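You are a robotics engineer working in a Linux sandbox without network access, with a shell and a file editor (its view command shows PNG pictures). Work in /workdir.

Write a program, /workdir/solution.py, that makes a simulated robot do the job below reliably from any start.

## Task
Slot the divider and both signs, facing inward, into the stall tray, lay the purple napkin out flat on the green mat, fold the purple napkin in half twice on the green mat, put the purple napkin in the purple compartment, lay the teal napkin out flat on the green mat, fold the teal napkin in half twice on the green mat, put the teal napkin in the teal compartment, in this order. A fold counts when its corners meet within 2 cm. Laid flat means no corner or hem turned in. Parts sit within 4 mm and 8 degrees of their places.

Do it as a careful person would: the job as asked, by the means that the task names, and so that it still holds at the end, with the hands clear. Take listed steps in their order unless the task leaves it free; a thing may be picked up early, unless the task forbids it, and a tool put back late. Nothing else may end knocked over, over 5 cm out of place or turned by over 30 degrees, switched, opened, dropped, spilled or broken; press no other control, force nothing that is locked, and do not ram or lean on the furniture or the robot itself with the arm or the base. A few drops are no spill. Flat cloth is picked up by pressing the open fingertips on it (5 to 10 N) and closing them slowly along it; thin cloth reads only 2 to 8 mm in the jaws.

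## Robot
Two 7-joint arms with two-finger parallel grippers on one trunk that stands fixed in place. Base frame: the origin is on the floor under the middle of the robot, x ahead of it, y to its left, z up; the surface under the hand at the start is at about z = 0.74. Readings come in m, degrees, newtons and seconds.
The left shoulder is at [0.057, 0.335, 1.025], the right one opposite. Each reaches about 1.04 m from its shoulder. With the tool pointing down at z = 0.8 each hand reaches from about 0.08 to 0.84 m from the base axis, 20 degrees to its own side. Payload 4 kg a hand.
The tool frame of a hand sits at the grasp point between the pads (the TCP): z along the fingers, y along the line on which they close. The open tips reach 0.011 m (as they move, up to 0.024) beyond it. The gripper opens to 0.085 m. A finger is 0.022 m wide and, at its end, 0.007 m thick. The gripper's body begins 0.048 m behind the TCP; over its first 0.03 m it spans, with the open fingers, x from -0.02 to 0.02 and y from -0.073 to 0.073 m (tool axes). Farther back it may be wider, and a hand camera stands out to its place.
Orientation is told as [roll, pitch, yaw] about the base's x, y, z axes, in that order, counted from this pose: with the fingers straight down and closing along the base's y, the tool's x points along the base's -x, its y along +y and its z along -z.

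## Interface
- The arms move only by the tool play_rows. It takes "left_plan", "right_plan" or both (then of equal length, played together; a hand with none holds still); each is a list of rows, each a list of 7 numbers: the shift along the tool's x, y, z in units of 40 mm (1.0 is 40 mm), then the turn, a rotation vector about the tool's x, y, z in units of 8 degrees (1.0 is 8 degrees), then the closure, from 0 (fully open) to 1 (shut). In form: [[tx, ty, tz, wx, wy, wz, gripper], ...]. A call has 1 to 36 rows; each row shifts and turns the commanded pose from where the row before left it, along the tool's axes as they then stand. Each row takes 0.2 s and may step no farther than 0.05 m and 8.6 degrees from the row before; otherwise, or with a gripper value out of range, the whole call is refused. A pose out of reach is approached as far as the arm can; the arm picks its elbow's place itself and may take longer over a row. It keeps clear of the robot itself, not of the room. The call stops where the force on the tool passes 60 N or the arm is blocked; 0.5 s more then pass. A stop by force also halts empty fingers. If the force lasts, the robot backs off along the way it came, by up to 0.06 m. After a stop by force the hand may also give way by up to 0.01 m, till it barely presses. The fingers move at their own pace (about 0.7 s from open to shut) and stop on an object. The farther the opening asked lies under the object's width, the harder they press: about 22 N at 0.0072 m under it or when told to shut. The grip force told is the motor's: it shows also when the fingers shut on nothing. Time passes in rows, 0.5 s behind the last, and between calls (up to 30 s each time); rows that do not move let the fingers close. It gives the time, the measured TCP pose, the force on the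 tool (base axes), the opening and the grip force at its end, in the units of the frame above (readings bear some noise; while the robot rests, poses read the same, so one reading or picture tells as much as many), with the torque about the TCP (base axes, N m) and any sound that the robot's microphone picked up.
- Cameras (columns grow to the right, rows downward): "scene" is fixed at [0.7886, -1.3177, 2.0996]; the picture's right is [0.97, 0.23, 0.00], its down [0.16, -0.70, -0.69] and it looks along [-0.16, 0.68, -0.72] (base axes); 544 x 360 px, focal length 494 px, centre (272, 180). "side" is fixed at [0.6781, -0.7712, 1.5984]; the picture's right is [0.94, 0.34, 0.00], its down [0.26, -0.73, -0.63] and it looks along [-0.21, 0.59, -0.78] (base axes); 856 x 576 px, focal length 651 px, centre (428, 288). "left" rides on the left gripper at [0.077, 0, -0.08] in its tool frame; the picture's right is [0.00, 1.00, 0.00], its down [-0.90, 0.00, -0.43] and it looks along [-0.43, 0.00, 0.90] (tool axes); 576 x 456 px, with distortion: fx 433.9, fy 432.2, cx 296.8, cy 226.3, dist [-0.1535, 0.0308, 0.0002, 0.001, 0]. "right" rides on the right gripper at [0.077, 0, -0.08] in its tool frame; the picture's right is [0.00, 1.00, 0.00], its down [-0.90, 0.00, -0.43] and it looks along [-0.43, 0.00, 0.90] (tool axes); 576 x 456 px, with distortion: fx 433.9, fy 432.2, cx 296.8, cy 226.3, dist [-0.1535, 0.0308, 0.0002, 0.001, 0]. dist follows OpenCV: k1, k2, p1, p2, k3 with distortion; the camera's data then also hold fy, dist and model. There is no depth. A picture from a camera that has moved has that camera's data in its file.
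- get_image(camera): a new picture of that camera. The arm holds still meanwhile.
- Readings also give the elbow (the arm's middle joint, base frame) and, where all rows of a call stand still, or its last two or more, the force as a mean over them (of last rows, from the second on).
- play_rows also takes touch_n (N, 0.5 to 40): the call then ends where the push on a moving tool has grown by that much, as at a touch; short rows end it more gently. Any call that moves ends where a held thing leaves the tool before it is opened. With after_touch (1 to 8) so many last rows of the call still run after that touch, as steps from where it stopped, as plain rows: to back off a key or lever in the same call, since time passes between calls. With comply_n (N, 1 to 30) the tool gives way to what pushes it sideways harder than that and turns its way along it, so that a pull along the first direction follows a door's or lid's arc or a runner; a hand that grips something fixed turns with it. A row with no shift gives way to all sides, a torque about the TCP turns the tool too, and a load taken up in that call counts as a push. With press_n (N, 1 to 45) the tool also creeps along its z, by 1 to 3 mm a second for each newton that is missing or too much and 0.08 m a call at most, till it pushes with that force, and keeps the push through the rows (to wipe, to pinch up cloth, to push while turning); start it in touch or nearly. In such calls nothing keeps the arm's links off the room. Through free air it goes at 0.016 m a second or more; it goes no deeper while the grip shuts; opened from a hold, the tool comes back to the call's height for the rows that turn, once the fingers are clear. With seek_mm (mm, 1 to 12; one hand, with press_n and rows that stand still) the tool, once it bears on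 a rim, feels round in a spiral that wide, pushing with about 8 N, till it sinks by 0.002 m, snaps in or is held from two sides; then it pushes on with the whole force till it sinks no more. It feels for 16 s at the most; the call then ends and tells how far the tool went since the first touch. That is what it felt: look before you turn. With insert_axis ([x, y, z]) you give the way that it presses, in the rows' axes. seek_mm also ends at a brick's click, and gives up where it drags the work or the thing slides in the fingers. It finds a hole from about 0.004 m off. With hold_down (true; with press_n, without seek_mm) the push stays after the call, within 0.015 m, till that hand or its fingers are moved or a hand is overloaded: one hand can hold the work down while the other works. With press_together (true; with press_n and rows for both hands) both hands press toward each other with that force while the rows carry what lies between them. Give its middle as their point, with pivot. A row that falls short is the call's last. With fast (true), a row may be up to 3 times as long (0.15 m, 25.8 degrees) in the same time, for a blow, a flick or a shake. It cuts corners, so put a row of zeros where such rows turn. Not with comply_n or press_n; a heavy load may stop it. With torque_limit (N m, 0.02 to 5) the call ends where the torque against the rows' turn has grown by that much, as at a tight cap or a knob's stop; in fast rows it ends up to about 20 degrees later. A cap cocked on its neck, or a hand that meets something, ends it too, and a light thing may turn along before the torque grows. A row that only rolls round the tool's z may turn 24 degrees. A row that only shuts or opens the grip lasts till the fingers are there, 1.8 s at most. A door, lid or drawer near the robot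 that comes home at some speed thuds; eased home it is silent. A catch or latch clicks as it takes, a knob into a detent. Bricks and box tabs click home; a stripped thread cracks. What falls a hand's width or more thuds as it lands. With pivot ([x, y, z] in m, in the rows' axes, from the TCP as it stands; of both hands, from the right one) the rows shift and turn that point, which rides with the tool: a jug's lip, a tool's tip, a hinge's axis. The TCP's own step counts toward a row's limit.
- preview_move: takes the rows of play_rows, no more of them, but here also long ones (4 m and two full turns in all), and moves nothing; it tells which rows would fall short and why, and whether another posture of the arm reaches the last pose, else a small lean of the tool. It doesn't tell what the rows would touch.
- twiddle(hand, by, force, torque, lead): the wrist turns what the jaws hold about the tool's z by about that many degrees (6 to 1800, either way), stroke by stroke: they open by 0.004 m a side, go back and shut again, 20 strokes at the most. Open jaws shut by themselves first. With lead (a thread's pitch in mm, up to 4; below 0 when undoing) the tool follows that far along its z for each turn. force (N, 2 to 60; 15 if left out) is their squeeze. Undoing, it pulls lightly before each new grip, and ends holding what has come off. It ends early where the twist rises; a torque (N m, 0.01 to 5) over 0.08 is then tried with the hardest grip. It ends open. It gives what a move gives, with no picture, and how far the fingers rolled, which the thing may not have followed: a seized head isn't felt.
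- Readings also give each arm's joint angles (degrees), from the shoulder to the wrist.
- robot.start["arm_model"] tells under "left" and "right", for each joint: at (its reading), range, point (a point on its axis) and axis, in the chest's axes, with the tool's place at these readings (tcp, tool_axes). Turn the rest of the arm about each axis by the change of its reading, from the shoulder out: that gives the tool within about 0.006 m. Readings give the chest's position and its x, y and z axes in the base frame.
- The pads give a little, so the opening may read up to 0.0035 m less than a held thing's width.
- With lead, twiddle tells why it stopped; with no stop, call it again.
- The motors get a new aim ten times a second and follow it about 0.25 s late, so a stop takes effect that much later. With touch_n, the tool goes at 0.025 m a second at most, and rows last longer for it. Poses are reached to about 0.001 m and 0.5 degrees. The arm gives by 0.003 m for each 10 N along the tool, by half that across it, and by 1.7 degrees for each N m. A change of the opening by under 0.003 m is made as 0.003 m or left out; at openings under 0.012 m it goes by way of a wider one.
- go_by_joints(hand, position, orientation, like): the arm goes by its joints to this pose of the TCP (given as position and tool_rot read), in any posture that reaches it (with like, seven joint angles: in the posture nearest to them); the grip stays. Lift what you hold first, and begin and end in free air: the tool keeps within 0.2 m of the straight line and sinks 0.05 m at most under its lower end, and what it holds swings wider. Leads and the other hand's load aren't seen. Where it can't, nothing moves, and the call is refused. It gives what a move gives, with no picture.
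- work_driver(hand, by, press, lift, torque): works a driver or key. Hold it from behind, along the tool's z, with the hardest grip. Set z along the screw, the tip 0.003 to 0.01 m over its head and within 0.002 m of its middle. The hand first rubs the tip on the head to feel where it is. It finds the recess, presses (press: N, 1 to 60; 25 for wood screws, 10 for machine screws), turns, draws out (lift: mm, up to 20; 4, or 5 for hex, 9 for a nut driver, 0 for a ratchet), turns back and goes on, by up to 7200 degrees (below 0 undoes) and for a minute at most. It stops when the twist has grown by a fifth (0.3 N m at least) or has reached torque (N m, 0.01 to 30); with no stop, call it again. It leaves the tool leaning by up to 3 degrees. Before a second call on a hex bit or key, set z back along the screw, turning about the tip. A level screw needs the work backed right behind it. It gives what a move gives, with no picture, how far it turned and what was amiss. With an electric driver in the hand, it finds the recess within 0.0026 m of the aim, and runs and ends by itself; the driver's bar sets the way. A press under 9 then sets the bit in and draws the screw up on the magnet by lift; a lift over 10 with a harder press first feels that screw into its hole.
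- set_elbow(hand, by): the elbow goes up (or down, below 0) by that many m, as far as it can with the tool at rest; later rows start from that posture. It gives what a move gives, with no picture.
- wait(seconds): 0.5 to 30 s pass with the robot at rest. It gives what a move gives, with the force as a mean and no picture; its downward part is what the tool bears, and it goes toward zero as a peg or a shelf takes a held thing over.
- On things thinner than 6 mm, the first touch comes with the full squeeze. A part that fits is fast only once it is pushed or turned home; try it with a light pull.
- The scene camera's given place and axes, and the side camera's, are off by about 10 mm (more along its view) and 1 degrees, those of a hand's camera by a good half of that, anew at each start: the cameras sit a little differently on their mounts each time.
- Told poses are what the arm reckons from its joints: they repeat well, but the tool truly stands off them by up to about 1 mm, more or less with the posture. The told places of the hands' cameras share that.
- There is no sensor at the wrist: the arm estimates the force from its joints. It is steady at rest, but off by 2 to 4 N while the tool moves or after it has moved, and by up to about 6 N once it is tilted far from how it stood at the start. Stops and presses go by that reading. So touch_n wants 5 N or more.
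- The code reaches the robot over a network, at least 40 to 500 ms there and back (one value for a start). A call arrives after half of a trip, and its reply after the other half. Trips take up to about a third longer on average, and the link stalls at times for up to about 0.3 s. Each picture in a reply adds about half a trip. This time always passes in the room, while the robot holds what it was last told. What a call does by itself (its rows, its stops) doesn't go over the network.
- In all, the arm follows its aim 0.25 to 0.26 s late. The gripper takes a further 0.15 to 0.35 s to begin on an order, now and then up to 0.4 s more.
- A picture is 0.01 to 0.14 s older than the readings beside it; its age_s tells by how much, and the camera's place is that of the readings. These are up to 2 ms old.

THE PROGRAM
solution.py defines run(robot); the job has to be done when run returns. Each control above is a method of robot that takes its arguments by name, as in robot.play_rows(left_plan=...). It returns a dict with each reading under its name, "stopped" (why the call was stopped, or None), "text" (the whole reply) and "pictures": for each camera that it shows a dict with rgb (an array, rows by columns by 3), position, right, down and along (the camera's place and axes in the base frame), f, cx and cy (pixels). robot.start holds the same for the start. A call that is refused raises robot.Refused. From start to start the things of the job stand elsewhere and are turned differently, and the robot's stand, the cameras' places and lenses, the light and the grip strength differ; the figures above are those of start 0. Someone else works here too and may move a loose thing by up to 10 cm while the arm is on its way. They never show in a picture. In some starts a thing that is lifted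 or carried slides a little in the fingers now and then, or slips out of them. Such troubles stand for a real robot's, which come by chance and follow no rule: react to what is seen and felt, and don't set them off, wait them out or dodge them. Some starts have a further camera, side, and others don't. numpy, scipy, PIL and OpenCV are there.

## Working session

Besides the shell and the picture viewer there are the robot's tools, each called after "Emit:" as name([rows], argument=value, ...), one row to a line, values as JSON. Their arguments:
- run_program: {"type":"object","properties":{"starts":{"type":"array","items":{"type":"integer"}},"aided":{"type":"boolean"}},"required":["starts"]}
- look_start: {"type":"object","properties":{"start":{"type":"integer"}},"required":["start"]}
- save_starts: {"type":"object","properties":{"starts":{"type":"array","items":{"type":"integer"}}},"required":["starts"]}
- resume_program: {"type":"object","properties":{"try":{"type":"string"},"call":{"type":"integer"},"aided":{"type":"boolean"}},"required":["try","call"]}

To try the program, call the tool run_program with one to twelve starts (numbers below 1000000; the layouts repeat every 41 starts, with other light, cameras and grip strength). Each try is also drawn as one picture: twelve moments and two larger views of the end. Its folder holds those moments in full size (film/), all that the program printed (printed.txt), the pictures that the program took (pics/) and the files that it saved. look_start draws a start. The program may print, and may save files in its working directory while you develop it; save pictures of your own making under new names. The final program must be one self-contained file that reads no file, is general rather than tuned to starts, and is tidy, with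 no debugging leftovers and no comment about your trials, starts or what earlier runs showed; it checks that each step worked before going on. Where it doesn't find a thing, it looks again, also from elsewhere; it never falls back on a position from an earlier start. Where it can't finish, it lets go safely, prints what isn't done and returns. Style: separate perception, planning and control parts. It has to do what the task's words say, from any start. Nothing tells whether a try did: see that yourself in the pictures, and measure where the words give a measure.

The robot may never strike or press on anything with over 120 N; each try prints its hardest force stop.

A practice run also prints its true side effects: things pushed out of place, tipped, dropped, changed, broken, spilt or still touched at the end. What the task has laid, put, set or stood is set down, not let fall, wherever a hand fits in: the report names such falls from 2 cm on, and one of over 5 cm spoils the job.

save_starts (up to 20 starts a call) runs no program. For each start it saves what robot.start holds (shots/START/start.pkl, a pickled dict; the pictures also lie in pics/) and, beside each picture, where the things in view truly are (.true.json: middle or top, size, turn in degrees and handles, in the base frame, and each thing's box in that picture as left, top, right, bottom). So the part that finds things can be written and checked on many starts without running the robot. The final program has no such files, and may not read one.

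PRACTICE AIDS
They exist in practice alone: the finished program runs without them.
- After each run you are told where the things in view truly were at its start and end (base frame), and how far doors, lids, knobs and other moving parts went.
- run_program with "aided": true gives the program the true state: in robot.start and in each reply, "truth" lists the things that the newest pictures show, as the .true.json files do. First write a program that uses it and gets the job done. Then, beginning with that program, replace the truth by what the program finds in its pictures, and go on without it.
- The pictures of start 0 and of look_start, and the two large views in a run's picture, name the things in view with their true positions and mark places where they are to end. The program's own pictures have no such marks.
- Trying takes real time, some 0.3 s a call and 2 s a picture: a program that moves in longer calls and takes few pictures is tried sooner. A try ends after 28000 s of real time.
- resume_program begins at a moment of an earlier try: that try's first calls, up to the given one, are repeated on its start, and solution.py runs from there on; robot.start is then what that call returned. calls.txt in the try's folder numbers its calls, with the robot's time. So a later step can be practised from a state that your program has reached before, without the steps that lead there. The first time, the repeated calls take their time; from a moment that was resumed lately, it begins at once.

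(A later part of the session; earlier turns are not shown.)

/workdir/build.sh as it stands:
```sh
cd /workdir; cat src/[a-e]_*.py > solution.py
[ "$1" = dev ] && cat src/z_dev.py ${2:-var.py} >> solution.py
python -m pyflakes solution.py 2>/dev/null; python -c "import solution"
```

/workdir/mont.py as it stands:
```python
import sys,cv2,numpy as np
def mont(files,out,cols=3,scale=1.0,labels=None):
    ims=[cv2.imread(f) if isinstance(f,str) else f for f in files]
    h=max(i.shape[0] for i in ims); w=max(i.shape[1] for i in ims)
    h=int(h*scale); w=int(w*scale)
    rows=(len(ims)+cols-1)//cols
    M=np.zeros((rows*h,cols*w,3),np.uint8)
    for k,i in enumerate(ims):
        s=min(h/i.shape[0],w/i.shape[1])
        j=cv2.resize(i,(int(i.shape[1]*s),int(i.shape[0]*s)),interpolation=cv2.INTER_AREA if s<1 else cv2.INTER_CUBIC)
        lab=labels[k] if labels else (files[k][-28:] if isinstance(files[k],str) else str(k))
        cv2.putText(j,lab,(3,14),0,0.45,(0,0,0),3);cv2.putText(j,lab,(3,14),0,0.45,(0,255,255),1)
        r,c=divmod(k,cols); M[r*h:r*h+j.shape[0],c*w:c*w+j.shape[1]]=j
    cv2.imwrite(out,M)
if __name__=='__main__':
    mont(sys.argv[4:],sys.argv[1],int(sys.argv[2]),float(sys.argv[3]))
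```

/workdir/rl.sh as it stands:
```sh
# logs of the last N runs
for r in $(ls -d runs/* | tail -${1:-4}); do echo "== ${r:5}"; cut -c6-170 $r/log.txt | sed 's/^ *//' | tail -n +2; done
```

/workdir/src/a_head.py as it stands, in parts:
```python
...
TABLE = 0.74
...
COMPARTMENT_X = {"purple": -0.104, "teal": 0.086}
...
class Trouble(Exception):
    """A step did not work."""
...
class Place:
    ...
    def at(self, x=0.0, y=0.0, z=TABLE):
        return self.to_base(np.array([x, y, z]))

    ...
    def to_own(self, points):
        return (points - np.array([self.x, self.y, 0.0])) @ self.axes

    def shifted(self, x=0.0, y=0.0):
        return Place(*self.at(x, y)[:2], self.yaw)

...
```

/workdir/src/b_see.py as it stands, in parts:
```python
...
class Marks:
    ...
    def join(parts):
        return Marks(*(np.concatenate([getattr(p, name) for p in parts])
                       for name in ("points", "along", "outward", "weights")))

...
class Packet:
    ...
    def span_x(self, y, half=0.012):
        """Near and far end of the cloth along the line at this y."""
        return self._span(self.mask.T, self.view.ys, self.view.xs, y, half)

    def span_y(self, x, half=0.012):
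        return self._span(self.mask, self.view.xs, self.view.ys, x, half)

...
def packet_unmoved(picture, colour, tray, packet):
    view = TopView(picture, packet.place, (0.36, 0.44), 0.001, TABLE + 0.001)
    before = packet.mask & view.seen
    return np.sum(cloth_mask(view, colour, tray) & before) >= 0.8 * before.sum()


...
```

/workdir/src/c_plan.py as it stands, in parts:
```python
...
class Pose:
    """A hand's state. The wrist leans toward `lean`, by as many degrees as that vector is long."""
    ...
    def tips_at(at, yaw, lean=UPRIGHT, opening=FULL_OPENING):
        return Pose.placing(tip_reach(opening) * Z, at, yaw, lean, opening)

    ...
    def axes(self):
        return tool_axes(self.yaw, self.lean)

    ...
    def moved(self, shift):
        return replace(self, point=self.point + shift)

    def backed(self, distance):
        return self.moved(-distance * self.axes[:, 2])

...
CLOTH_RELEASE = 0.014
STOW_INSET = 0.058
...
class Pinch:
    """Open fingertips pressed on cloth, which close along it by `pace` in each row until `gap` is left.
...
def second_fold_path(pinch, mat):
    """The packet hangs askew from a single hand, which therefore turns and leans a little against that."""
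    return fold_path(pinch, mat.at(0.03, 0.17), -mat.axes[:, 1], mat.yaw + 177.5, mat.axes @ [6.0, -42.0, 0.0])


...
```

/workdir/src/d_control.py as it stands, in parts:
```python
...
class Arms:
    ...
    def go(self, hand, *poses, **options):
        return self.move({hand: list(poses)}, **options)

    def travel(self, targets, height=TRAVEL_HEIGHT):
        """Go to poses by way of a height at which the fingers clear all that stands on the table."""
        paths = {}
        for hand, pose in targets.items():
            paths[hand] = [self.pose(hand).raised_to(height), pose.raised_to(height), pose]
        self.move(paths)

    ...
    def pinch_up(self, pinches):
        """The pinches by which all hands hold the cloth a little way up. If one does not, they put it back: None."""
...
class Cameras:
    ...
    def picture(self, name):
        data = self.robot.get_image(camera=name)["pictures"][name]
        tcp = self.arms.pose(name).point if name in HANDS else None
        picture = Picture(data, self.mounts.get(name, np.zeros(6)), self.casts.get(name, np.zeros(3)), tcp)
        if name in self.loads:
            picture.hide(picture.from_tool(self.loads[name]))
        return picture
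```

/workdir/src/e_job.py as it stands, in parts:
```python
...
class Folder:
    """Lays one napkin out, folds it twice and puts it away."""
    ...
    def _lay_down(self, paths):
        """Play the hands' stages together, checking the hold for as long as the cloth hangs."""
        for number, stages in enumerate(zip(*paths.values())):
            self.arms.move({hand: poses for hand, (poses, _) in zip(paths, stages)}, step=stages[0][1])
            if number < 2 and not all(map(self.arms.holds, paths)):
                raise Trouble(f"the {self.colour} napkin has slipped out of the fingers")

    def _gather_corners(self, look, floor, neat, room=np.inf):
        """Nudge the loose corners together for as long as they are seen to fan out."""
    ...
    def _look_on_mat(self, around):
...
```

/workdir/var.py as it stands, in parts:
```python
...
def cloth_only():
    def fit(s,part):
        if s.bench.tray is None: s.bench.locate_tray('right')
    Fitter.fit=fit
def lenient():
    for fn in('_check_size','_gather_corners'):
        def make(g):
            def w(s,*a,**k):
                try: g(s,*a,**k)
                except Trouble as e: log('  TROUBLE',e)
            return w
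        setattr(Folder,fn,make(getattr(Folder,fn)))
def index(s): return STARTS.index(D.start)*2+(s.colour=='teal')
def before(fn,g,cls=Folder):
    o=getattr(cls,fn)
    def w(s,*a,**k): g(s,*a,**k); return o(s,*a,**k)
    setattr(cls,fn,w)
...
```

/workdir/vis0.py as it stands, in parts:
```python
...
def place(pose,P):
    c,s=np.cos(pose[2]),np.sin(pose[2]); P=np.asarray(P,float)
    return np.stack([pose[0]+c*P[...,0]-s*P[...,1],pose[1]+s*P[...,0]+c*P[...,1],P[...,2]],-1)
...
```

View /workdir/m.png

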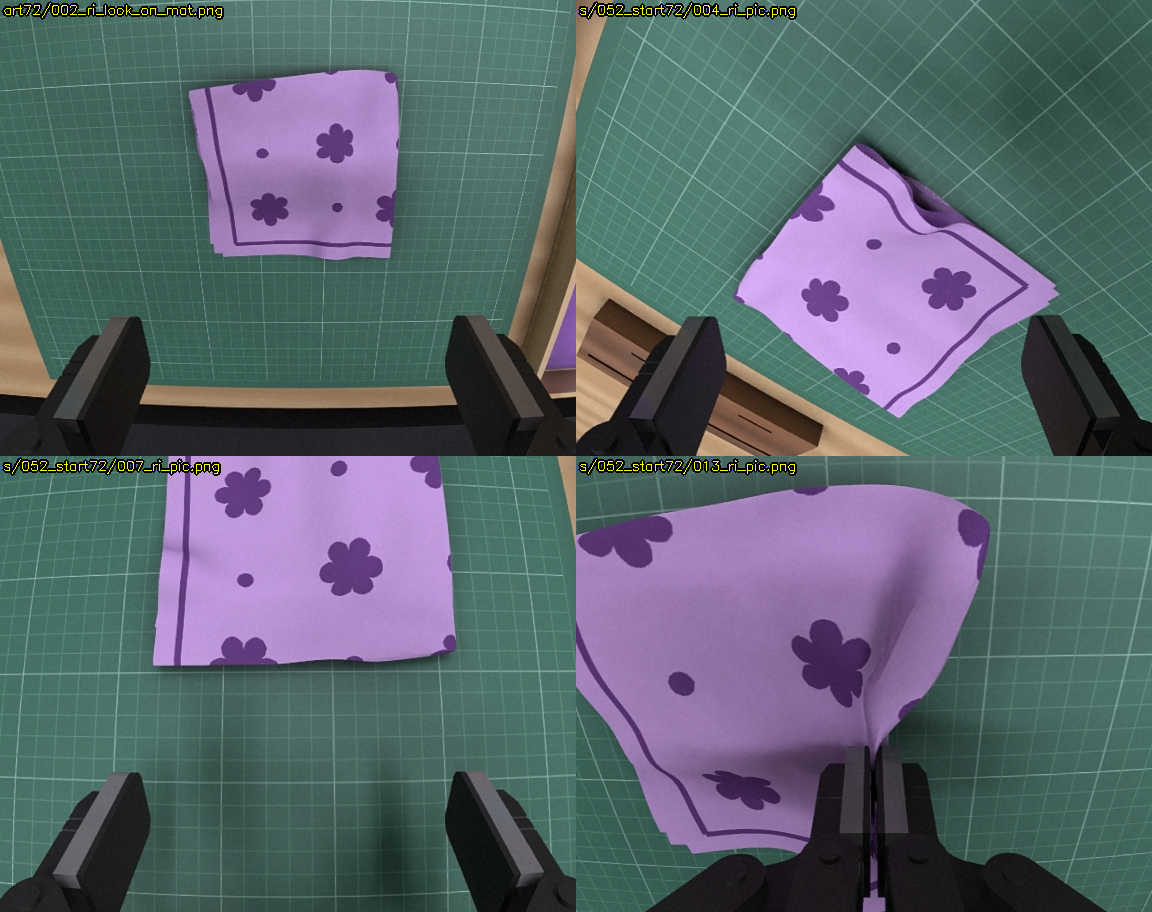

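```bash
cd /workdir; cat > plan.txt <<'E'
view=1 quick=1
flat=58,96,20 fy=45
si=100
low=62
sd=62
E
```

```text
(no output)
```

Emit:
resume_program(try="051_start72", call=188, aided=true)

```text
start 72: the program ran to its end; ended at 433 s after 29 calls; force stops 0; side effects: none; picture: runs/053_start72/film.png
truly, at the start (base frame, m): plywood divider middle [0.662, 0.005, 0.767], turned -90.0 degrees; stall sign middle [0.618, 0.053, 0.776], turned -90.0 degrees; stall sign middle [0.618, -0.043, 0.776], turned -90.0 degrees; purple napkin middle [0.37, 0.39, 0.74], its own corners [[0.23, 0.53, 0.74], [0.23, 0.25, 0.74], [0.51, 0.25, 0.74], [0.51, 0.53, 0.74]], 100% lying open; green mat top [0.4, 0.065, 0.74], turned -90.0 degrees; purple compartment top [0.331, -0.27, 0.745], turned -90.0 degrees; teal napkin middle [0.67, 0.39, 0.74], its own corners [[0.53, 0.53, 0.74], [0.53, 0.25, 0.74], [0.81, 0.25, 0.74], [0.81, 0.53, 0.74]], 100% lying open; teal compartment top [0.522, -0.27, 0.745], turned -90.0 degrees; stall tray middle [0.435, -0.27, 0.757], turned -90.0 degrees
truly, at the end (base frame, m): plywood divider middle [0.426, -0.27, 0.767], turned -90.0 degrees; stall sign middle [0.629, -0.221, 0.79], turned -90.0 degrees; stall sign middle [0.629, -0.318, 0.79], turned -89.0 degrees; purple napkin middle [0.341, -0.267, 0.754], its own corners [[0.269, -0.23, 0.745], [0.288, -0.213, 0.745], [0.307, -0.183, 0.745], [0.322, -0.18, 0.745]], 23% lying open; green mat top [0.4, 0.065, 0.74], turned -90.0 degrees; purple compartment top [0.331, -0.27, 0.745], turned -90.0 degrees; teal napkin middle [0.67, 0.39, 0.74], its own corners [[0.53, 0.53, 0.74], [0.53, 0.25, 0.74], [0.81, 0.25, 0.74], [0.81, 0.53, 0.74]], 100%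 lying open; teal compartment top [0.522, -0.27, 0.745], turned -90.0 degrees; stall tray middle [0.435, -0.27, 0.757], turned -90.0 degrees; sign block middle [0.64, 0.005, 0.75], turned -90.0 degrees
```

Emit:
resume_program(try="051_start72", call=188, aided=true)

```text
start 72: the program ran to its end; ended at 407 s after 15 calls; force stops 0; side effects: none; picture: runs/054_start72/film.png
truly, at the start (base frame, m): plywood divider middle [0.662, 0.005, 0.767], turned -90.0 degrees; stall sign middle [0.618, 0.053, 0.776], turned -90.0 degrees; stall sign middle [0.618, -0.043, 0.776], turned -90.0 degrees; purple napkin middle [0.37, 0.39, 0.74], its own corners [[0.23, 0.53, 0.74], [0.23, 0.25, 0.74], [0.51, 0.25, 0.74], [0.51, 0.53, 0.74]], 100% lying open; green mat top [0.4, 0.065, 0.74], turned -90.0 degrees; purple compartment top [0.331, -0.27, 0.745], turned -90.0 degrees; teal napkin middle [0.67, 0.39, 0.74], its own corners [[0.53, 0.53, 0.74], [0.53, 0.25, 0.74], [0.81, 0.25, 0.74], [0.81, 0.53, 0.74]], 100% lying open; teal compartment top [0.522, -0.27, 0.745], turned -90.0 degrees; stall tray middle [0.435, -0.27, 0.757], turned -90.0 degrees
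truly, at the end (base frame, m): plywood divider middle [0.426, -0.27, 0.767], turned -90.0 degrees; stall sign middle [0.629, -0.221, 0.79], turned -90.0 degrees; stall sign middle [0.629, -0.318, 0.79], turned -89.0 degrees; purple napkin middle [0.352, -0.277, 0.752], its own corners [[0.297, -0.209, 0.746], [0.299, -0.21, 0.745], [0.3, -0.203, 0.746], [0.313, -0.201, 0.747]], 22% lying open; green mat top [0.4, 0.065, 0.74], turned -90.0 degrees; purple compartment top [0.331, -0.27, 0.745], turned -90.0 degrees; teal napkin middle [0.67, 0.39, 0.74], its own corners [[0.53, 0.53, 0.74], [0.53, 0.25, 0.74], [0.81, 0.25, 0.74], [0.81, 0.53, 0.74]], 100% lying open; teal compartment top [0.522, -0.27, 0.745], turned -90.0 degrees; stall tray middle [0.435, -0.27, 0.757], turned -90.0 degrees; sign block middle [0.64, 0.005, 0.75], turned -90.0 degrees
```

Emit:
resume_program(try="051_start72", call=188, aided=true)

```text
start 72: the program ran to its end; ended at 405 s after 14 calls; force stops 0; side effects: none; picture: runs/055_start72/film.png
truly, at the start (base frame, m): plywood divider middle [0.662, 0.005, 0.767], turned -90.0 degrees; stall sign middle [0.618, 0.053, 0.776], turned -90.0 degrees; stall sign middle [0.618, -0.043, 0.776], turned -90.0 degrees; purple napkin middle [0.37, 0.39, 0.74], its own corners [[0.23, 0.53, 0.74], [0.23, 0.25, 0.74], [0.51, 0.25, 0.74], [0.51, 0.53, 0.74]], 100% lying open; green mat top [0.4, 0.065, 0.74], turned -90.0 degrees; purple compartment top [0.331, -0.27, 0.745], turned -90.0 degrees; teal napkin middle [0.67, 0.39, 0.74], its own corners [[0.53, 0.53, 0.74], [0.53, 0.25, 0.74], [0.81, 0.25, 0.74], [0.81, 0.53, 0.74]], 100% lying open; teal compartment top [0.522, -0.27, 0.745], turned -90.0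 degrees; stall tray middle [0.435, -0.27, 0.757], turned -90.0 degrees
truly, at the end (base frame, m): plywood divider middle [0.426, -0.27, 0.767], turned -90.0 degrees; stall sign middle [0.629, -0.221, 0.79], turned -90.0 degrees; stall sign middle [0.629, -0.318, 0.79], turned -89.0 degrees; purple napkin middle [0.344, -0.277, 0.751], its own corners [[0.273, -0.224, 0.746], [0.282, -0.218, 0.745], [0.282, -0.211, 0.746], [0.288, -0.211, 0.746]], 22% lying open; green mat top [0.4, 0.065, 0.74], turned -90.0 degrees; purple compartment top [0.331, -0.27, 0.745], turned -90.0 degrees; teal napkin middle [0.67, 0.39, 0.74], its own corners [[0.53, 0.53, 0.74], [0.53, 0.25, 0.74], [0.81, 0.25, 0.74], [0.81, 0.53, 0.74]], 100% lying open; teal compartment top [0.522, -0.27, 0.745], turned -90.0 degrees; stall tray middle [0.435, -0.27, 0.757], turned -90.0 degrees; sign block middle [0.64, 0.005, 0.75], turned -90.0 degrees
```

Emit:
resume_program(try="051_start72", call=188, aided=true)

```text
start 72: the program ran to its end; ended at 408 s after 15 calls; force stops 0; side effects: none; picture: runs/056_start72/film.png
truly, at the start (base frame, m): plywood divider middle [0.662, 0.005, 0.767], turned -90.0 degrees; stall sign middle [0.618, 0.053, 0.776], turned -90.0 degrees; stall sign middle [0.618, -0.043, 0.776], turned -90.0 degrees; purple napkin middle [0.37, 0.39, 0.74], its own corners [[0.23, 0.53, 0.74], [0.23, 0.25, 0.74], [0.51, 0.25, 0.74], [0.51, 0.53, 0.74]], 100% lying open; green mat top [0.4, 0.065, 0.74], turned -90.0 degrees; purple compartment top [0.331, -0.27, 0.745], turned -90.0 degrees; teal napkin middle [0.67, 0.39, 0.74], its own corners [[0.53, 0.53, 0.74], [0.53, 0.25, 0.74], [0.81, 0.25, 0.74], [0.81, 0.53, 0.74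]], 100% lying open; teal compartment top [0.522, -0.27, 0.745], turned -90.0 degrees; stall tray middle [0.435, -0.27, 0.757], turned -90.0 degrees
truly, at the end (base frame, m): plywood divider middle [0.426, -0.27, 0.767], turned -90.0 degrees; stall sign middle [0.629, -0.221, 0.79], turned -90.0 degrees; stall sign middle [0.629, -0.318, 0.79], turned -89.0 degrees; purple napkin middle [0.343, -0.298, 0.752], its own corners [[0.279, -0.242, 0.747], [0.279, -0.247, 0.745], [0.278, -0.24, 0.746], [0.29, -0.236, 0.746]], 19% lying open; green mat top [0.4, 0.065, 0.74], turned -90.0 degrees; purple compartment top [0.331, -0.27, 0.745], turned -90.0 degrees; teal napkin middle [0.67, 0.39, 0.74], its own corners [[0.53, 0.53, 0.74], [0.53, 0.25, 0.74], [0.81, 0.25, 0.74], [0.81, 0.53, 0.74]], 100% lying open; teal compartment top [0.522, -0.27, 0.745], turned -90.0 degrees; stall tray middle [0.435, -0.27, 0.757], turned -90.0 degrees; sign block middle [0.64, 0.005, 0.75], turned -90.0 degrees
```

```bash
cd /workdir; bash rl.sh 4; python mont.py m.png 4 0.6 $(for r in $(ls -d runs/*|tail -4); do ls $r/0*.png | tail -2; done)
```

```text
== 053_start72
VARIANT flat=58,96,20 fy=45
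LOOK mat 016 (-4,-4,1) (-1,-2,0) (-2,2,1) (7,5,1) top 26 open 0.25 GAP 14 seen 8
pinch [0.0015]
snap pinched 022 (-5,-6,1) (0,-4,0) (-1,4,1) (7,7,1) top 46 open 0.20 GAP 19 0.0015
snap hang 024 (-17,10,72) (0,-8,50) (4,-1,33) (14,0,30) top 171 open 0.09 GAP 53 0.0015
LOOK tray 029 (-27,-28,5) (-8,-11,5) (10,18,5) (25,21,5) top 34 open 0.23 GAP 72 seen 70
== 054_start72
VARIANT si=100
pinch [0.0019]
snap pinched 008 (-3,-2,2) (0,-5,0) (-2,1,1) (6,6,1) top 49 open 0.20 GAP 13 0.0019
snap hang 010 (-2,4,39) (-3,-12,34) (-2,0,29) (9,9,31) top 167 open 0.09 GAP 25 0.0019
LOOK tray 015 (-5,-3,6) (-3,-4,5) (-2,2,6) (10,4,7) top 33 open 0.22 GAP 17 seen 21
== 055_start72
VARIANT low=62
pinch [0.0015]
snap pinched 008 (-5,-3,1) (0,-4,0) (-1,2,1) (5,5,1) top 46 open 0.20 GAP 13 0.0015
snap hang 010 (-6,-8,1) (-3,-3,0) (2,7,0) (7,5,1) top 79 open 0.19 GAP 19 0.0015
LOOK tray 014 (-8,-8,6) (0,-2,5) (0,5,6) (6,5,6) top 29 open 0.22 GAP 19 seen 17
== 056_start72
VARIANT sd=62
pinch [0.003]
snap pinched 008 (-4,-2,1) (0,-4,0) (-2,2,1) (6,5,1) top 57 open 0.17 GAP 13 0.0027
snap hang 010 (-3,11,82) (0,-4,78) (-1,-2,72) (6,-5,72) top 181 open 0.10 GAP 22 0.0027
LOOK tray 015 (-2,0,7) (-2,-5,5) (-3,1,6) (8,5,6) top 32 open 0.19 GAP 15 seen 5
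```

View /workdir/m.png

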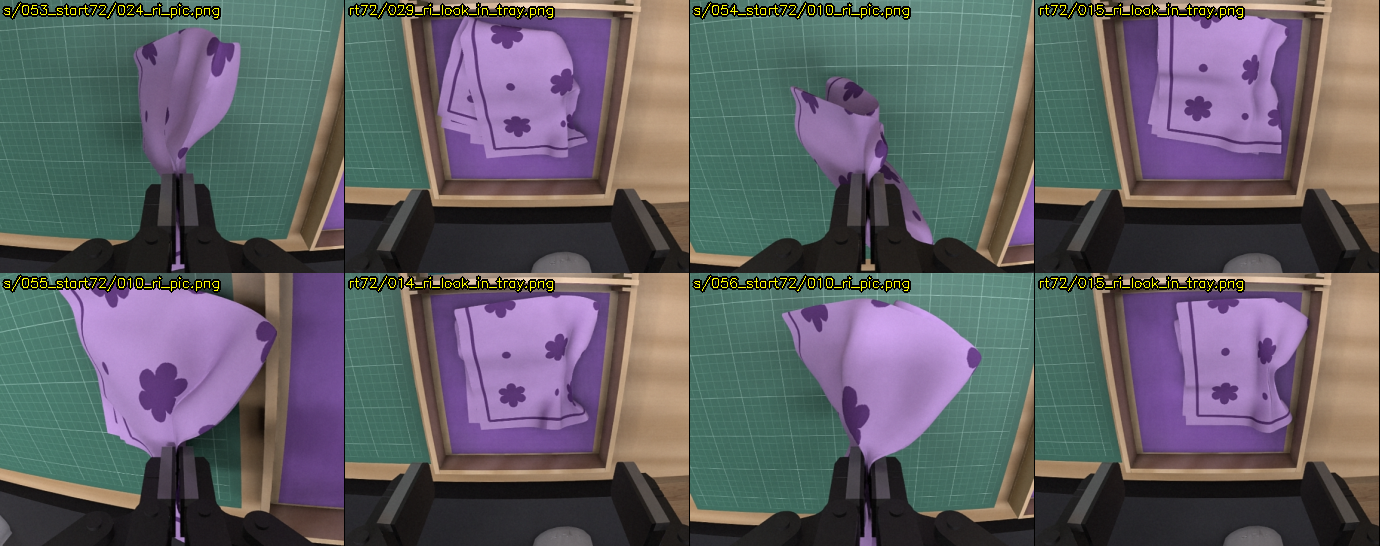

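```bash
cd /workdir
cat > v48.py <<'E'
HELP=False
STARTS=list(range(79,91))
V={}
_mp=middle_pinches
def middle_pinches(packet):
    tuck,hold=_mp(packet)
    if V['tk']==1: return tuck,hold
    near,far=packet.span_x(0.0); spot=packet.place.at(near+0.092,np.mean(packet.span_y(near+0.092))+0.001)
    return tuck,Pinch(Pose.tips_at(spot,packet.place.yaw+180,opening=0.03),12,gap=0.016),hold
def _pinch_packet(self, plan):
    for _ in range(3):
        pinches = plan(self.packet)
        self.arms.travel({"right": pinches[0].start.moved(0.04 * Z)})
        if packet_unmoved(self.cameras.picture("right"), self.colour, self.bench.tray, self.packet):
            for tuck,nxt in zip(pinches,pinches[1:]):
                self.arms.pinch({"right": tuck})
                self.arms.go("right", self.arms.pose("right").moved(0.04 * Z), nxt.start.moved(0.04 * Z), step=0.015)
            held = self.arms.pinch_up({"right": pinches[-1]})
            if held: return held["right"]
        self._look_on_mat(self.packet.place)
    raise Trouble('no pinch')
Folder._pinch_packet=_pinch_packet
def fold_twice(self):
    mat = self.bench.mat; x=float(np.clip(mat.to_own(self.bench.tray.at(COMPARTMENT_X[self.colour]))[0]+0.005,-0.03,0.08))
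    pinch = self._pinch_packet(middle_pinches)
    self._lay_down({"right": second_fold_path(pinch, mat.shifted(x-0.03))})
    self._look_on_mat(mat.shifted(x+0.01, -0.01))
    self._gather_corners(lambda: self._look_on_mat(self.packet.place), TABLE, neat=0.016)
Folder.fold_twice=fold_twice
_cp=crease_pinch
def crease_pinch(packet): return replace(_cp(packet),all_layers=0.0)
_sp=stow_path
def stow_path(pinch,tray,colour):
    if not V['low']: return _sp(pinch,tray.shifted(-0.008),colour)
    def pose(y,h,o=0.0): return Pose.tips_at(tray.at(COMPARTMENT_X[colour]+STOW_INSET-0.058,y,TABLE+h),tray.yaw+172,tray.axes@[5.0,-18.0,0.0],o)
    down=pose(-0.05,0.014,CLOTH_RELEASE)
    return [([pose(0.14,0.062)],0.012),([pose(0.07,0.062),pose(0.02,0.048),pose(-0.035,0.034),pose(-0.05,0.014)],0.012),([down,down.backed(0.045)],0.007)]
def variant(robot):
    cloth_only(); lenient()
    def pick(s):
        global STOW_INSET
        i=index(s); j=(i//2+i)%6 if 0 else [0,4,2,3,1,5,4,0,3,2,5,1][i%12]
        V.update(tk=1+j//3,low=int(j%3<2),si=(58,85,90)[j%3]); STOW_INSET=V['si']/1000; s.v=' '.join('%s=%s'%x for x in V.items())
    before('lay_out',pick)
E
cat vc.py v48.py > var.py; ./build.sh dev
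```

```text
(no output)
```

Emit:
run_program(starts=[79,80,81,82,83,84,85,86,87,88,89,90], aided=true)

```text
start 79: the program ran to its end; ended at 387 s after 177 calls; force stops 0; side effects: none; picture: runs/057_start79/film.png
truly, at the start (base frame, m): plywood divider middle [0.662, -0.095, 0.767], turned -90.0 degrees; stall sign middle [0.618, -0.047, 0.776], turned -90.0 degrees; stall sign middle [0.618, -0.143, 0.776], turned -90.0 degrees; purple napkin middle [0.37, 0.29, 0.74], its own corners [[0.23, 0.43, 0.74], [0.23, 0.15, 0.74], [0.51, 0.15, 0.74], [0.51, 0.43, 0.74]], 100% lying open; green mat top [0.4, -0.035, 0.74], turned -90.0 degrees; purple compartment top [0.33, -0.37, 0.745], turned -90.0 degrees; teal napkin middle [0.67, 0.29, 0.74], its own corners [[0.53, 0.43, 0.74], [0.53, 0.15, 0.74], [0.81, 0.15, 0.74], [0.81, 0.43, 0.74]], 100% lying open; teal compartment top [0.521, -0.37, 0.745], turned -90.0 degrees; sign block middle [0.64, -0.095, 0.75], turned -90.0 degrees; stall tray middle [0.435, -0.37, 0.757], turned -90.0 degrees
truly, at the end (base frame, m): plywood divider middle [0.662, -0.095, 0.767], turned -90.0 degrees; stall sign middle [0.618, -0.047, 0.776], turned -90.0 degrees; stall sign middle [0.618, -0.143, 0.776], turned -90.0 degrees; purple napkin middle [0.339, -0.379, 0.75], its own corners [[0.277, -0.318, 0.76], [0.284, -0.319, 0.745], [0.277, -0.321, 0.753], [0.286, -0.317, 0.747]], 21% lying open; green mat top [0.4, -0.035, 0.74], turned -90.0 degrees; purple compartment top [0.331, -0.37, 0.745], turned -90.0 degrees; teal napkin middle [0.535, -0.38, 0.75], its own corners [[0.489, -0.31, 0.747], [0.481, -0.309, 0.745], [0.48, -0.306, 0.746], [0.491, -0.31, 0.747]], 22% lying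 open; teal compartment top [0.522, -0.37, 0.745], turned -90.0 degrees; stall tray middle [0.435, -0.37, 0.757], turned -90.0 degrees

start 80: the program ran to its end; ended at 419 s after 206 calls; force stops 0; side effects: none; picture: runs/057_start80/film.png
truly, at the start (base frame, m): plywood divider middle [0.662, -0.095, 0.767], turned -90.0 degrees; stall sign middle [0.618, -0.047, 0.776], turned -90.0 degrees; stall sign middle [0.618, -0.143, 0.776], turned -90.0 degrees; purple napkin middle [0.37, 0.29, 0.74], its own corners [[0.23, 0.43, 0.74], [0.23, 0.15, 0.74], [0.51, 0.15, 0.74], [0.51, 0.43, 0.74]], 100% lying open; green mat top [0.4, -0.035, 0.74], turned -90.0 degrees; purple compartment top [0.33, -0.37, 0.745], turned -90.0 degrees; teal napkin middle [0.67, 0.29, 0.74], its own corners [[0.53, 0.43, 0.74], [0.53, 0.15, 0.74], [0.81, 0.15, 0.74], [0.81, 0.43, 0.74]], 100% lying open; teal compartment top [0.521, -0.37, 0.745], turned -90.0 degrees; sign block middle [0.64, -0.095, 0.75], turned -90.0 degrees; stall tray middle [0.435, -0.37, 0.757], turned -90.0 degrees
truly, at the end (base frame, m): plywood divider middle [0.662, -0.095, 0.767], turned -90.0 degrees; stall sign middle [0.618, -0.047, 0.776], turned -90.0 degrees; stall sign middle [0.618, -0.143, 0.776], turned -90.0 degrees; purple napkin middle [0.341, -0.381, 0.751], its own corners [[0.279, -0.33, 0.747], [0.295, -0.33, 0.745], [0.285, -0.32, 0.747], [0.288, -0.322, 0.747]], 20% lying open; green mat top [0.4, -0.035, 0.74], turned -90.0 degrees; purple compartment top [0.331, -0.37, 0.745], turned -90.0 degrees; teal napkin middle [0.534, -0.382, 0.75], its own corners [[0.476, -0.318, 0.76], [0.474, -0.326, 0.745], [0.476, -0.322, 0.745], [0.481,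 -0.324, 0.756]], 21% lying open; teal compartment top [0.522, -0.37, 0.745], turned -90.0 degrees; stall tray middle [0.435, -0.37, 0.757], turned -90.0 degrees

start 81: the program ran to its end; ended at 419 s after 186 calls; force stops 0; side effects: none; picture: runs/057_start81/film.png
truly, at the start (base frame, m): plywood divider middle [0.662, -0.095, 0.767], turned -90.0 degrees; stall sign middle [0.618, -0.047, 0.776], turned -90.0 degrees; stall sign middle [0.618, -0.143, 0.776], turned -90.0 degrees; purple napkin middle [0.37, 0.29, 0.74], its own corners [[0.23, 0.43, 0.74], [0.23, 0.15, 0.74], [0.51, 0.15, 0.74], [0.51, 0.43, 0.74]], 100% lying open; green mat top [0.4, -0.035, 0.74], turned -90.0 degrees; purple compartment top [0.331, -0.37, 0.745], turned -90.0 degrees; teal napkin middle [0.67, 0.29, 0.74], its own corners [[0.53, 0.43, 0.74], [0.53, 0.15, 0.74], [0.81, 0.15, 0.74], [0.81, 0.43, 0.74]], 100% lying open; teal compartment top [0.522, -0.37, 0.745], turned -90.0 degrees; sign block middle [0.64, -0.095, 0.75], turned -90.0 degrees; stall tray middle [0.435, -0.37, 0.757], turned -90.0 degrees
truly, at the end (base frame, m): plywood divider middle [0.662, -0.095, 0.767], turned -90.0 degrees; stall sign middle [0.618, -0.047, 0.776], turned -90.0 degrees; stall sign middle [0.618, -0.143, 0.776], turned -90.0 degrees; purple napkin middle [0.349, -0.382, 0.75], its own corners [[0.289, -0.317, 0.754], [0.29, -0.327, 0.745], [0.291, -0.316, 0.751], [0.297, -0.317, 0.747]], 20% lying open; green mat top [0.4, -0.035, 0.74], turned -90.0 degrees; purple compartment top [0.331, -0.37, 0.745], turned -90.0 degrees; teal napkin middle [0.53, -0.379, 0.75], its own corners [[0.471, -0.316, 0.759], [0.473, -0.316, 0.745], [0.473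, -0.308, 0.756], [0.48, -0.312, 0.751]], 21% lying open; teal compartment top [0.522, -0.37, 0.745], turned -90.0 degrees; stall tray middle [0.435, -0.37, 0.757], turned -90.0 degrees

start 82: the program ran to its end; ended at 466 s after 231 calls; force stops 0; side effects: none; picture: runs/057_start82/film.png
truly, at the start (base frame, m): plywood divider middle [0.717, -0.116, 0.767], turned -87.0 degrees; stall sign middle [0.671, -0.07, 0.776], turned -87.0 degrees; stall sign middle [0.675, -0.166, 0.776], turned -87.0 degrees; purple napkin middle [0.42, 0.29, 0.74], its own corners [[0.28, 0.43, 0.74], [0.28, 0.15, 0.74], [0.56, 0.15, 0.74], [0.56, 0.43, 0.74]], 100% lying open; green mat top [0.45, -0.035, 0.74], turned -90.0 degrees; purple compartment top [0.381, -0.37, 0.745], turned -90.0 degrees; teal napkin middle [0.72, 0.29, 0.74], its own corners [[0.58, 0.43, 0.74], [0.58, 0.15, 0.74], [0.86, 0.15, 0.74], [0.86, 0.43, 0.74]], 100% lying open; teal compartment top [0.572, -0.37, 0.745], turned -90.0 degrees; stall tray middle [0.485, -0.37, 0.757], turned -90.0 degrees; sign block middle [0.695, -0.117, 0.75], turned -87.0 degrees
truly, at the end (base frame, m): plywood divider middle [0.717, -0.116, 0.767], turned -87.0 degrees; stall sign middle [0.671, -0.07, 0.776], turned -87.0 degrees; stall sign middle [0.675, -0.166, 0.776], turned -87.0 degrees; purple napkin middle [0.4, -0.357, 0.754], its own corners [[0.371, -0.315, 0.745], [0.401, -0.336, 0.745], [0.397, -0.294, 0.745], [0.419, -0.278, 0.746]], 17% lying open; green mat top [0.45, -0.035, 0.74], turned -90.0 degrees; purple compartment top [0.381, -0.37, 0.745], turned -90.0 degrees; teal napkin middle [0.576, -0.381, 0.753], its own corners [[0.514, -0.33, 0.748], [0.52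, -0.334, 0.745], [0.516, -0.327, 0.757], [0.523, -0.329, 0.745]], 20% lying open; teal compartment top [0.572, -0.37, 0.745], turned -90.0 degrees; stall tray middle [0.485, -0.37, 0.757], turned -90.0 degrees

start 83: the program ran to its end; ended at 423 s after 211 calls; force stops 0; side effects: none; picture: runs/057_start83/film.png
truly, at the start (base frame, m): plywood divider middle [0.662, -0.141, 0.767], turned -115.0 degrees; stall sign middle [0.643, -0.079, 0.776], turned -115.0 degrees; stall sign middle [0.602, -0.166, 0.776], turned -115.0 degrees; purple napkin middle [0.37, 0.29, 0.74], its own corners [[0.23, 0.43, 0.74], [0.23, 0.15, 0.74], [0.51, 0.15, 0.74], [0.51, 0.43, 0.74]], 100% lying open; green mat top [0.4, -0.035, 0.74], turned -90.0 degrees; purple compartment top [0.33, -0.37, 0.745], turned -90.0 degrees; teal napkin middle [0.67, 0.29, 0.74], its own corners [[0.53, 0.43, 0.74], [0.53, 0.15, 0.74], [0.81, 0.15, 0.74], [0.81, 0.43, 0.74]], 100% lying open; teal compartment top [0.521, -0.37, 0.745], turned -90.0 degrees; sign block middle [0.642, -0.132, 0.75], turned -115.0 degrees; stall tray middle [0.435, -0.37, 0.757], turned -90.0 degrees
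truly, at the end (base frame, m): plywood divider middle [0.662, -0.141, 0.767], turned -115.0 degrees; stall sign middle [0.643, -0.079, 0.776], turned -115.0 degrees; stall sign middle [0.602, -0.166, 0.776], turned -115.0 degrees; purple napkin middle [0.343, -0.361, 0.752], its own corners [[0.279, -0.311, 0.745], [0.297, -0.326, 0.745], [0.295, -0.292, 0.746], [0.297, -0.295, 0.747]], 21% lying open; green mat top [0.4, -0.035, 0.74], turned -90.0 degrees; purple compartment top [0.331, -0.371, 0.745], turned -90.0 degrees; teal napkin middle [0.533, -0.375, 0.75], its own corners [[0.474, -0.312, 0.753], [0.477, -0.315, 0.745], [0.477, -0.311, 0.749], [0.486, -0.308, 0.747]], 22% lying open; teal compartment top [0.522, -0.37, 0.745], turned -90.0 degrees; stall tray middle [0.435, -0.371, 0.757], turned -90.0 degrees

start 84: the program ran to its end; ended at 390 s after 196 calls; force stops 0; side effects: none; picture: runs/057_start84/film.png
truly, at the start (base frame, m): plywood divider middle [0.657, -0.111, 0.767], turned -81.0 degrees; stall sign middle [0.606, -0.07, 0.776], turned -81.0 degrees; stall sign middle [0.62, -0.165, 0.776], turned -81.0 degrees; purple napkin middle [0.37, 0.29, 0.74], its own corners [[0.23, 0.43, 0.74], [0.23, 0.15, 0.74], [0.51, 0.15, 0.74], [0.51, 0.43, 0.74]], 100% lying open; green mat top [0.4, -0.035, 0.74], turned -90.0 degrees; purple compartment top [0.331, -0.37, 0.745], turned -90.0 degrees; teal napkin middle [0.67, 0.29, 0.74], its own corners [[0.53, 0.43, 0.74], [0.53, 0.15, 0.74], [0.81, 0.15, 0.74], [0.81, 0.43, 0.74]], 100% lying open; teal compartment top [0.522, -0.37, 0.745], turned -90.0 degrees; sign block middle [0.635, -0.115, 0.75], turned -81.0 degrees; stall tray middle [0.435, -0.37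, 0.757], turned -90.0 degrees
truly, at the end (base frame, m): plywood divider middle [0.657, -0.111, 0.767], turned -81.0 degrees; stall sign middle [0.606, -0.07, 0.776], turned -81.0 degrees; stall sign middle [0.62, -0.165, 0.776], turned -81.0 degrees; purple napkin middle [0.349, -0.37, 0.753], its own corners [[0.31, -0.295, 0.754], [0.309, -0.303, 0.745], [0.316, -0.297, 0.747], [0.319, -0.31, 0.747]], 20% lying open; green mat top [0.4, -0.035, 0.74], turned -90.0 degrees; purple compartment top [0.331, -0.37, 0.745], turned -90.0 degrees; teal napkin middle [0.539, -0.378, 0.751], its own corners [[0.482, -0.315, 0.763], [0.478, -0.32, 0.745], [0.488, -0.308, 0.75], [0.495, -0.312, 0.746]], 21% lying open; teal compartment top [0.522, -0.37, 0.745], turned -90.0 degrees; stall tray middle [0.435, -0.37, 0.757], turned -90.0 degrees

start 85: the program ran to its end; ended at 358 s after 177 calls; force stops 0; side effects: none; picture: runs/057_start85/film.png
truly, at the start (base frame, m): plywood divider middle [0.665, -0.106, 0.767], turned -82.0 degrees; stall sign middle [0.614, -0.065, 0.776], turned -82.0 degrees; stall sign middle [0.628, -0.16, 0.776], turned -82.0 degrees; purple napkin middle [0.37, 0.29, 0.74], its own corners [[0.23, 0.43, 0.74], [0.23, 0.15, 0.74], [0.51, 0.15, 0.74], [0.51, 0.43, 0.74]], 100% lying open; green mat top [0.4, -0.035, 0.74], turned -90.0 degrees; purple compartment top [0.331, -0.37, 0.745], turned -90.0 degrees; teal napkin middle [0.67, 0.29, 0.74], its own corners [[0.53, 0.43, 0.74], [0.53, 0.15, 0.74], [0.81, 0.15, 0.74], [0.81, 0.43, 0.74]], 100% lying open; teal compartment top [0.522, -0.37, 0.745], turned -90.0 degrees; sign block middle [0.643, -0.109, 0.75], turned -82.0 degrees; stall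 tray middle [0.435, -0.37, 0.757], turned -90.0 degrees
truly, at the end (base frame, m): plywood divider middle [0.665, -0.106, 0.767], turned -82.0 degrees; stall sign middle [0.614, -0.065, 0.776], turned -82.0 degrees; stall sign middle [0.628, -0.16, 0.776], turned -82.0 degrees; purple napkin middle [0.341, -0.383, 0.749], its own corners [[0.268, -0.332, 0.747], [0.269, -0.336, 0.745], [0.266, -0.328, 0.746], [0.27, -0.334, 0.746]], 23% lying open; green mat top [0.4, -0.035, 0.74], turned -90.0 degrees; purple compartment top [0.331, -0.37, 0.745], turned -90.0 degrees; teal napkin middle [0.536, -0.386, 0.751], its own corners [[0.479, -0.319, 0.745], [0.476, -0.324, 0.745], [0.481, -0.318, 0.745], [0.484, -0.319, 0.746]], 21% lying open; teal compartment top [0.522, -0.37, 0.745], turned -90.0 degrees; stall tray middle [0.435, -0.37, 0.757], turned -90.0 degrees

start 86: the program ran to its end; ended at 438 s after 194 calls; force stops 0; side effects: none; picture: runs/057_start86/film.png
truly, at the start (base frame, m): plywood divider middle [0.662, 0.003, 0.767], turned -88.0 degrees; stall sign middle [0.617, 0.05, 0.776], turned -88.0 degrees; stall sign middle [0.619, -0.046, 0.776], turned -88.0 degrees; purple napkin middle [0.37, 0.39, 0.74], its own corners [[0.23, 0.53, 0.74], [0.23, 0.25, 0.74], [0.51, 0.25, 0.74], [0.51, 0.53, 0.74]], 100% lying open; green mat top [0.4, 0.065, 0.74], turned -90.0 degrees; purple compartment top [0.33, -0.27, 0.745], turned -90.0 degrees; teal napkin middle [0.67, 0.39, 0.74], its own corners [[0.53, 0.53, 0.74], [0.53, 0.25, 0.74], [0.81, 0.25, 0.74], [0.81, 0.53, 0.74]], 100% lying open; teal compartment top [0.521, -0.27, 0.745], turned -90.0 degrees; stall tray middle [0.435, -0.27, 0.757], turned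 -90.0 degrees
truly, at the end (base frame, m): plywood divider middle [0.662, 0.003, 0.767], turned -88.0 degrees; stall sign middle [0.617, 0.05, 0.776], turned -88.0 degrees; stall sign middle [0.619, -0.046, 0.776], turned -88.0 degrees; purple napkin middle [0.345, -0.274, 0.75], its own corners [[0.294, -0.205, 0.761], [0.287, -0.215, 0.745], [0.289, -0.21, 0.747], [0.299, -0.207, 0.746]], 21% lying open; green mat top [0.4, 0.065, 0.74], turned -90.0 degrees; purple compartment top [0.331, -0.27, 0.745], turned -90.0 degrees; teal napkin middle [0.524, -0.284, 0.75], its own corners [[0.464, -0.224, 0.75], [0.463, -0.23, 0.745], [0.47, -0.218, 0.745], [0.466, -0.225, 0.747]], 20% lying open; teal compartment top [0.522, -0.27, 0.745], turned -90.0 degrees; stall tray middle [0.435, -0.27, 0.757], turned -90.0 degrees

start 87: the program ran to its end; ended at 523 s after 220 calls; force stops 0; side effects: none; picture: runs/057_start87/film.png
truly, at the start (base frame, m): plywood divider middle [0.711, -0.045, 0.767], turned -85.0 degrees; stall sign middle [0.663, -0.001, 0.776], turned -85.0 degrees; stall sign middle [0.671, -0.097, 0.776], turned -85.0 degrees; purple napkin middle [0.42, 0.34, 0.74], its own corners [[0.28, 0.48, 0.74], [0.28, 0.2, 0.74], [0.56, 0.2, 0.74], [0.56, 0.48, 0.74]], 100% lying open; green mat top [0.45, 0.015, 0.74], turned -90.0 degrees; purple compartment top [0.381, -0.32, 0.745], turned -90.0 degrees; teal napkin middle [0.72, 0.34, 0.74], its own corners [[0.58, 0.48, 0.74], [0.58, 0.2, 0.74], [0.86, 0.2, 0.74], [0.86, 0.48, 0.74]], 100% lying open; teal compartment top [0.572, -0.32, 0.745], turned -90.0 degrees; stall tray middle [0.485, -0.32, 0.757], turned -90.0 degrees
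truly, at the end (base frame, m): plywood divider middle [0.711, -0.045, 0.767], turned -85.0 degrees; stall sign middle [0.663, -0.001, 0.776], turned -85.0 degrees; stall sign middle [0.671, -0.097, 0.776], turned -85.0 degrees; purple napkin middle [0.394, -0.336, 0.75], its own corners [[0.336, -0.268, 0.746], [0.336, -0.269, 0.745], [0.337, -0.263, 0.745], [0.338, -0.268, 0.746]], 22% lying open; green mat top [0.45, 0.015, 0.74], turned -90.0 degrees; purple compartment top [0.381, -0.32, 0.745], turned -90.0 degrees; teal napkin middle [0.584, -0.322, 0.754], its own corners [[0.535, -0.282, 0.747], [0.54, -0.293, 0.745], [0.541, -0.258, 0.745], [0.536, -0.26, 0.746]], 19% lying open; teal compartment top [0.572, -0.32, 0.745], turned -90.0 degrees; stall tray middle [0.485, -0.32, 0.757], turned -90.0 degrees

start 88: the program ran to its end; ended at 402 s after 185 calls; force stops 0; side effects: none; picture: runs/057_start88/film.png
truly, at the start (base frame, m): plywood divider middle [0.662, -0.104, 0.767], turned -91.0 degrees; stall sign middle [0.619, -0.055, 0.776], turned -91.0 degrees; stall sign middle [0.617, -0.151, 0.776], turned -91.0 degrees; purple napkin middle [0.37, 0.29, 0.74], its own corners [[0.23, 0.43, 0.74], [0.23, 0.15, 0.74], [0.51, 0.15, 0.74], [0.51, 0.43, 0.74]], 100% lying open; green mat top [0.4, -0.035, 0.74], turned -90.0 degrees; purple compartment top [0.33, -0.37, 0.745], turned -90.0 degrees; teal napkin middle [0.67, 0.29, 0.74], its own corners [[0.53, 0.43, 0.74], [0.53, 0.15, 0.74], [0.81, 0.15, 0.74], [0.81, 0.43, 0.74]], 100% lying open; teal compartment top [0.521, -0.37, 0.745], turned -90.0 degrees; sign block middle [0.64, -0.104, 0.75], turned -91.0 degrees; stall tray middle [0.435, -0.37, 0.757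], turned -90.0 degrees
truly, at the end (base frame, m): plywood divider middle [0.662, -0.104, 0.767], turned -91.0 degrees; stall sign middle [0.619, -0.055, 0.776], turned -91.0 degrees; stall sign middle [0.617, -0.151, 0.776], turned -91.0 degrees; purple napkin middle [0.347, -0.381, 0.751], its own corners [[0.294, -0.316, 0.757], [0.3, -0.316, 0.755], [0.293, -0.314, 0.756], [0.296, -0.317, 0.755]], 20% lying open; purple compartment top [0.33, -0.37, 0.745], turned -90.0 degrees; teal napkin middle [0.526, -0.377, 0.751], its own corners [[0.458, -0.323, 0.751], [0.469, -0.322, 0.745], [0.457, -0.32, 0.752], [0.467, -0.32, 0.747]], 22% lying open; teal compartment top [0.521, -0.37, 0.745], turned -90.0 degrees; stall tray middle [0.435, -0.37, 0.757], turned -90.0 degrees

start 89: the program ran to its end; ended at 498 s after 242 calls; force stops 0; side effects: none; picture: runs/057_start89/film.png
truly, at the start (base frame, m): plywood divider middle [0.657, -0.095, 0.767], turned -82.0 degrees; stall sign middle [0.607, -0.054, 0.776], turned -82.0 degrees; stall sign middle [0.62, -0.149, 0.776], turned -82.0 degrees; purple napkin middle [0.37, 0.29, 0.74], its own corners [[0.23, 0.43, 0.74], [0.23, 0.15, 0.74], [0.51, 0.15, 0.74], [0.51, 0.43, 0.74]], 100% lying open; green mat top [0.4, -0.035, 0.74], turned -90.0 degrees; purple compartment top [0.331, -0.37, 0.745], turned -90.0 degrees; teal napkin middle [0.67, 0.29, 0.74], its own corners [[0.53, 0.43, 0.74], [0.53, 0.15, 0.74], [0.81, 0.15, 0.74], [0.81, 0.43, 0.74]], 100% lying open; teal compartment top [0.522, -0.37, 0.745], turned -90.0 degrees; sign block middle [0.635, -0.098, 0.75], turned -82.0 degrees; stall tray middle [0.435, -0.37, 0.757], turned -90.0 degrees
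truly, at the end (base frame, m): plywood divider middle [0.657, -0.095, 0.767], turned -82.0 degrees; stall sign middle [0.607, -0.054, 0.776], turned -82.0 degrees; stall sign middle [0.62, -0.149, 0.776], turned -82.0 degrees; purple napkin middle [0.337, -0.354, 0.753], its own corners [[0.294, -0.316, 0.746], [0.291, -0.329, 0.748], [0.351, -0.278, 0.763], [0.326, -0.297, 0.747]], 19% lying open; green mat top [0.4, -0.035, 0.74], turned -90.0 degrees; purple compartment top [0.331, -0.37, 0.745], turned -90.0 degrees; teal napkin middle [0.534, -0.371, 0.751], its own corners [[0.48, -0.305, 0.751], [0.488, -0.313, 0.745], [0.482, -0.304, 0.753], [0.489, -0.307, 0.748]], 21% lying open; teal compartment top [0.522, -0.37, 0.745], turned -90.0 degrees; stall tray middle [0.435, -0.37, 0.757], turned -90.0 degrees

start 90: the program ran to its end; ended at 542 s after 235 calls; force stops 0; side effects: none; picture: runs/057_start90/film.png
truly, at the start (base frame, m): plywood divider middle [0.715, -0.056, 0.767], turned -96.0 degrees; stall sign middle [0.676, -0.003, 0.776], turned -96.0 degrees; stall sign middle [0.666, -0.099, 0.776], turned -96.0 degrees; purple napkin middle [0.42, 0.34, 0.74], its own corners [[0.28, 0.48, 0.74], [0.28, 0.2, 0.74], [0.56, 0.2, 0.74], [0.56, 0.48, 0.74]], 100% lying open; green mat top [0.45, 0.015, 0.74], turned -90.0 degrees; purple compartment top [0.381, -0.32, 0.745], turned -90.0 degrees; teal napkin middle [0.72, 0.34, 0.74], its own corners [[0.58, 0.48, 0.74], [0.58, 0.2, 0.74], [0.86, 0.2, 0.74], [0.86, 0.48, 0.74]], 100% lying open; teal compartment top [0.572, -0.32, 0.745], turned -90.0 degrees; stall tray middle [0.485, -0.32, 0.757], turned -90.0 degrees; sign block middle [0.693, -0.054, 0.75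], turned -96.0 degrees
truly, at the end (base frame, m): plywood divider middle [0.715, -0.056, 0.767], turned -96.0 degrees; stall sign middle [0.676, -0.003, 0.776], turned -96.0 degrees; stall sign middle [0.666, -0.099, 0.776], turned -96.0 degrees; purple napkin middle [0.391, -0.321, 0.755], its own corners [[0.329, -0.292, 0.748], [0.35, -0.277, 0.751], [0.331, -0.239, 0.747], [0.455, -0.237, 0.764]], 22% lying open; green mat top [0.45, 0.015, 0.74], turned -90.0 degrees; purple compartment top [0.381, -0.32, 0.745], turned -90.0 degrees; teal napkin middle [0.587, -0.326, 0.752], its own corners [[0.536, -0.257, 0.75], [0.545, -0.262, 0.746], [0.541, -0.253, 0.751], [0.549, -0.255, 0.751]], 20% lying open; teal compartment top [0.572, -0.32, 0.745], turned -90.0 degrees; stall tray middle [0.485, -0.32, 0.757], turned -90.0 degrees
```

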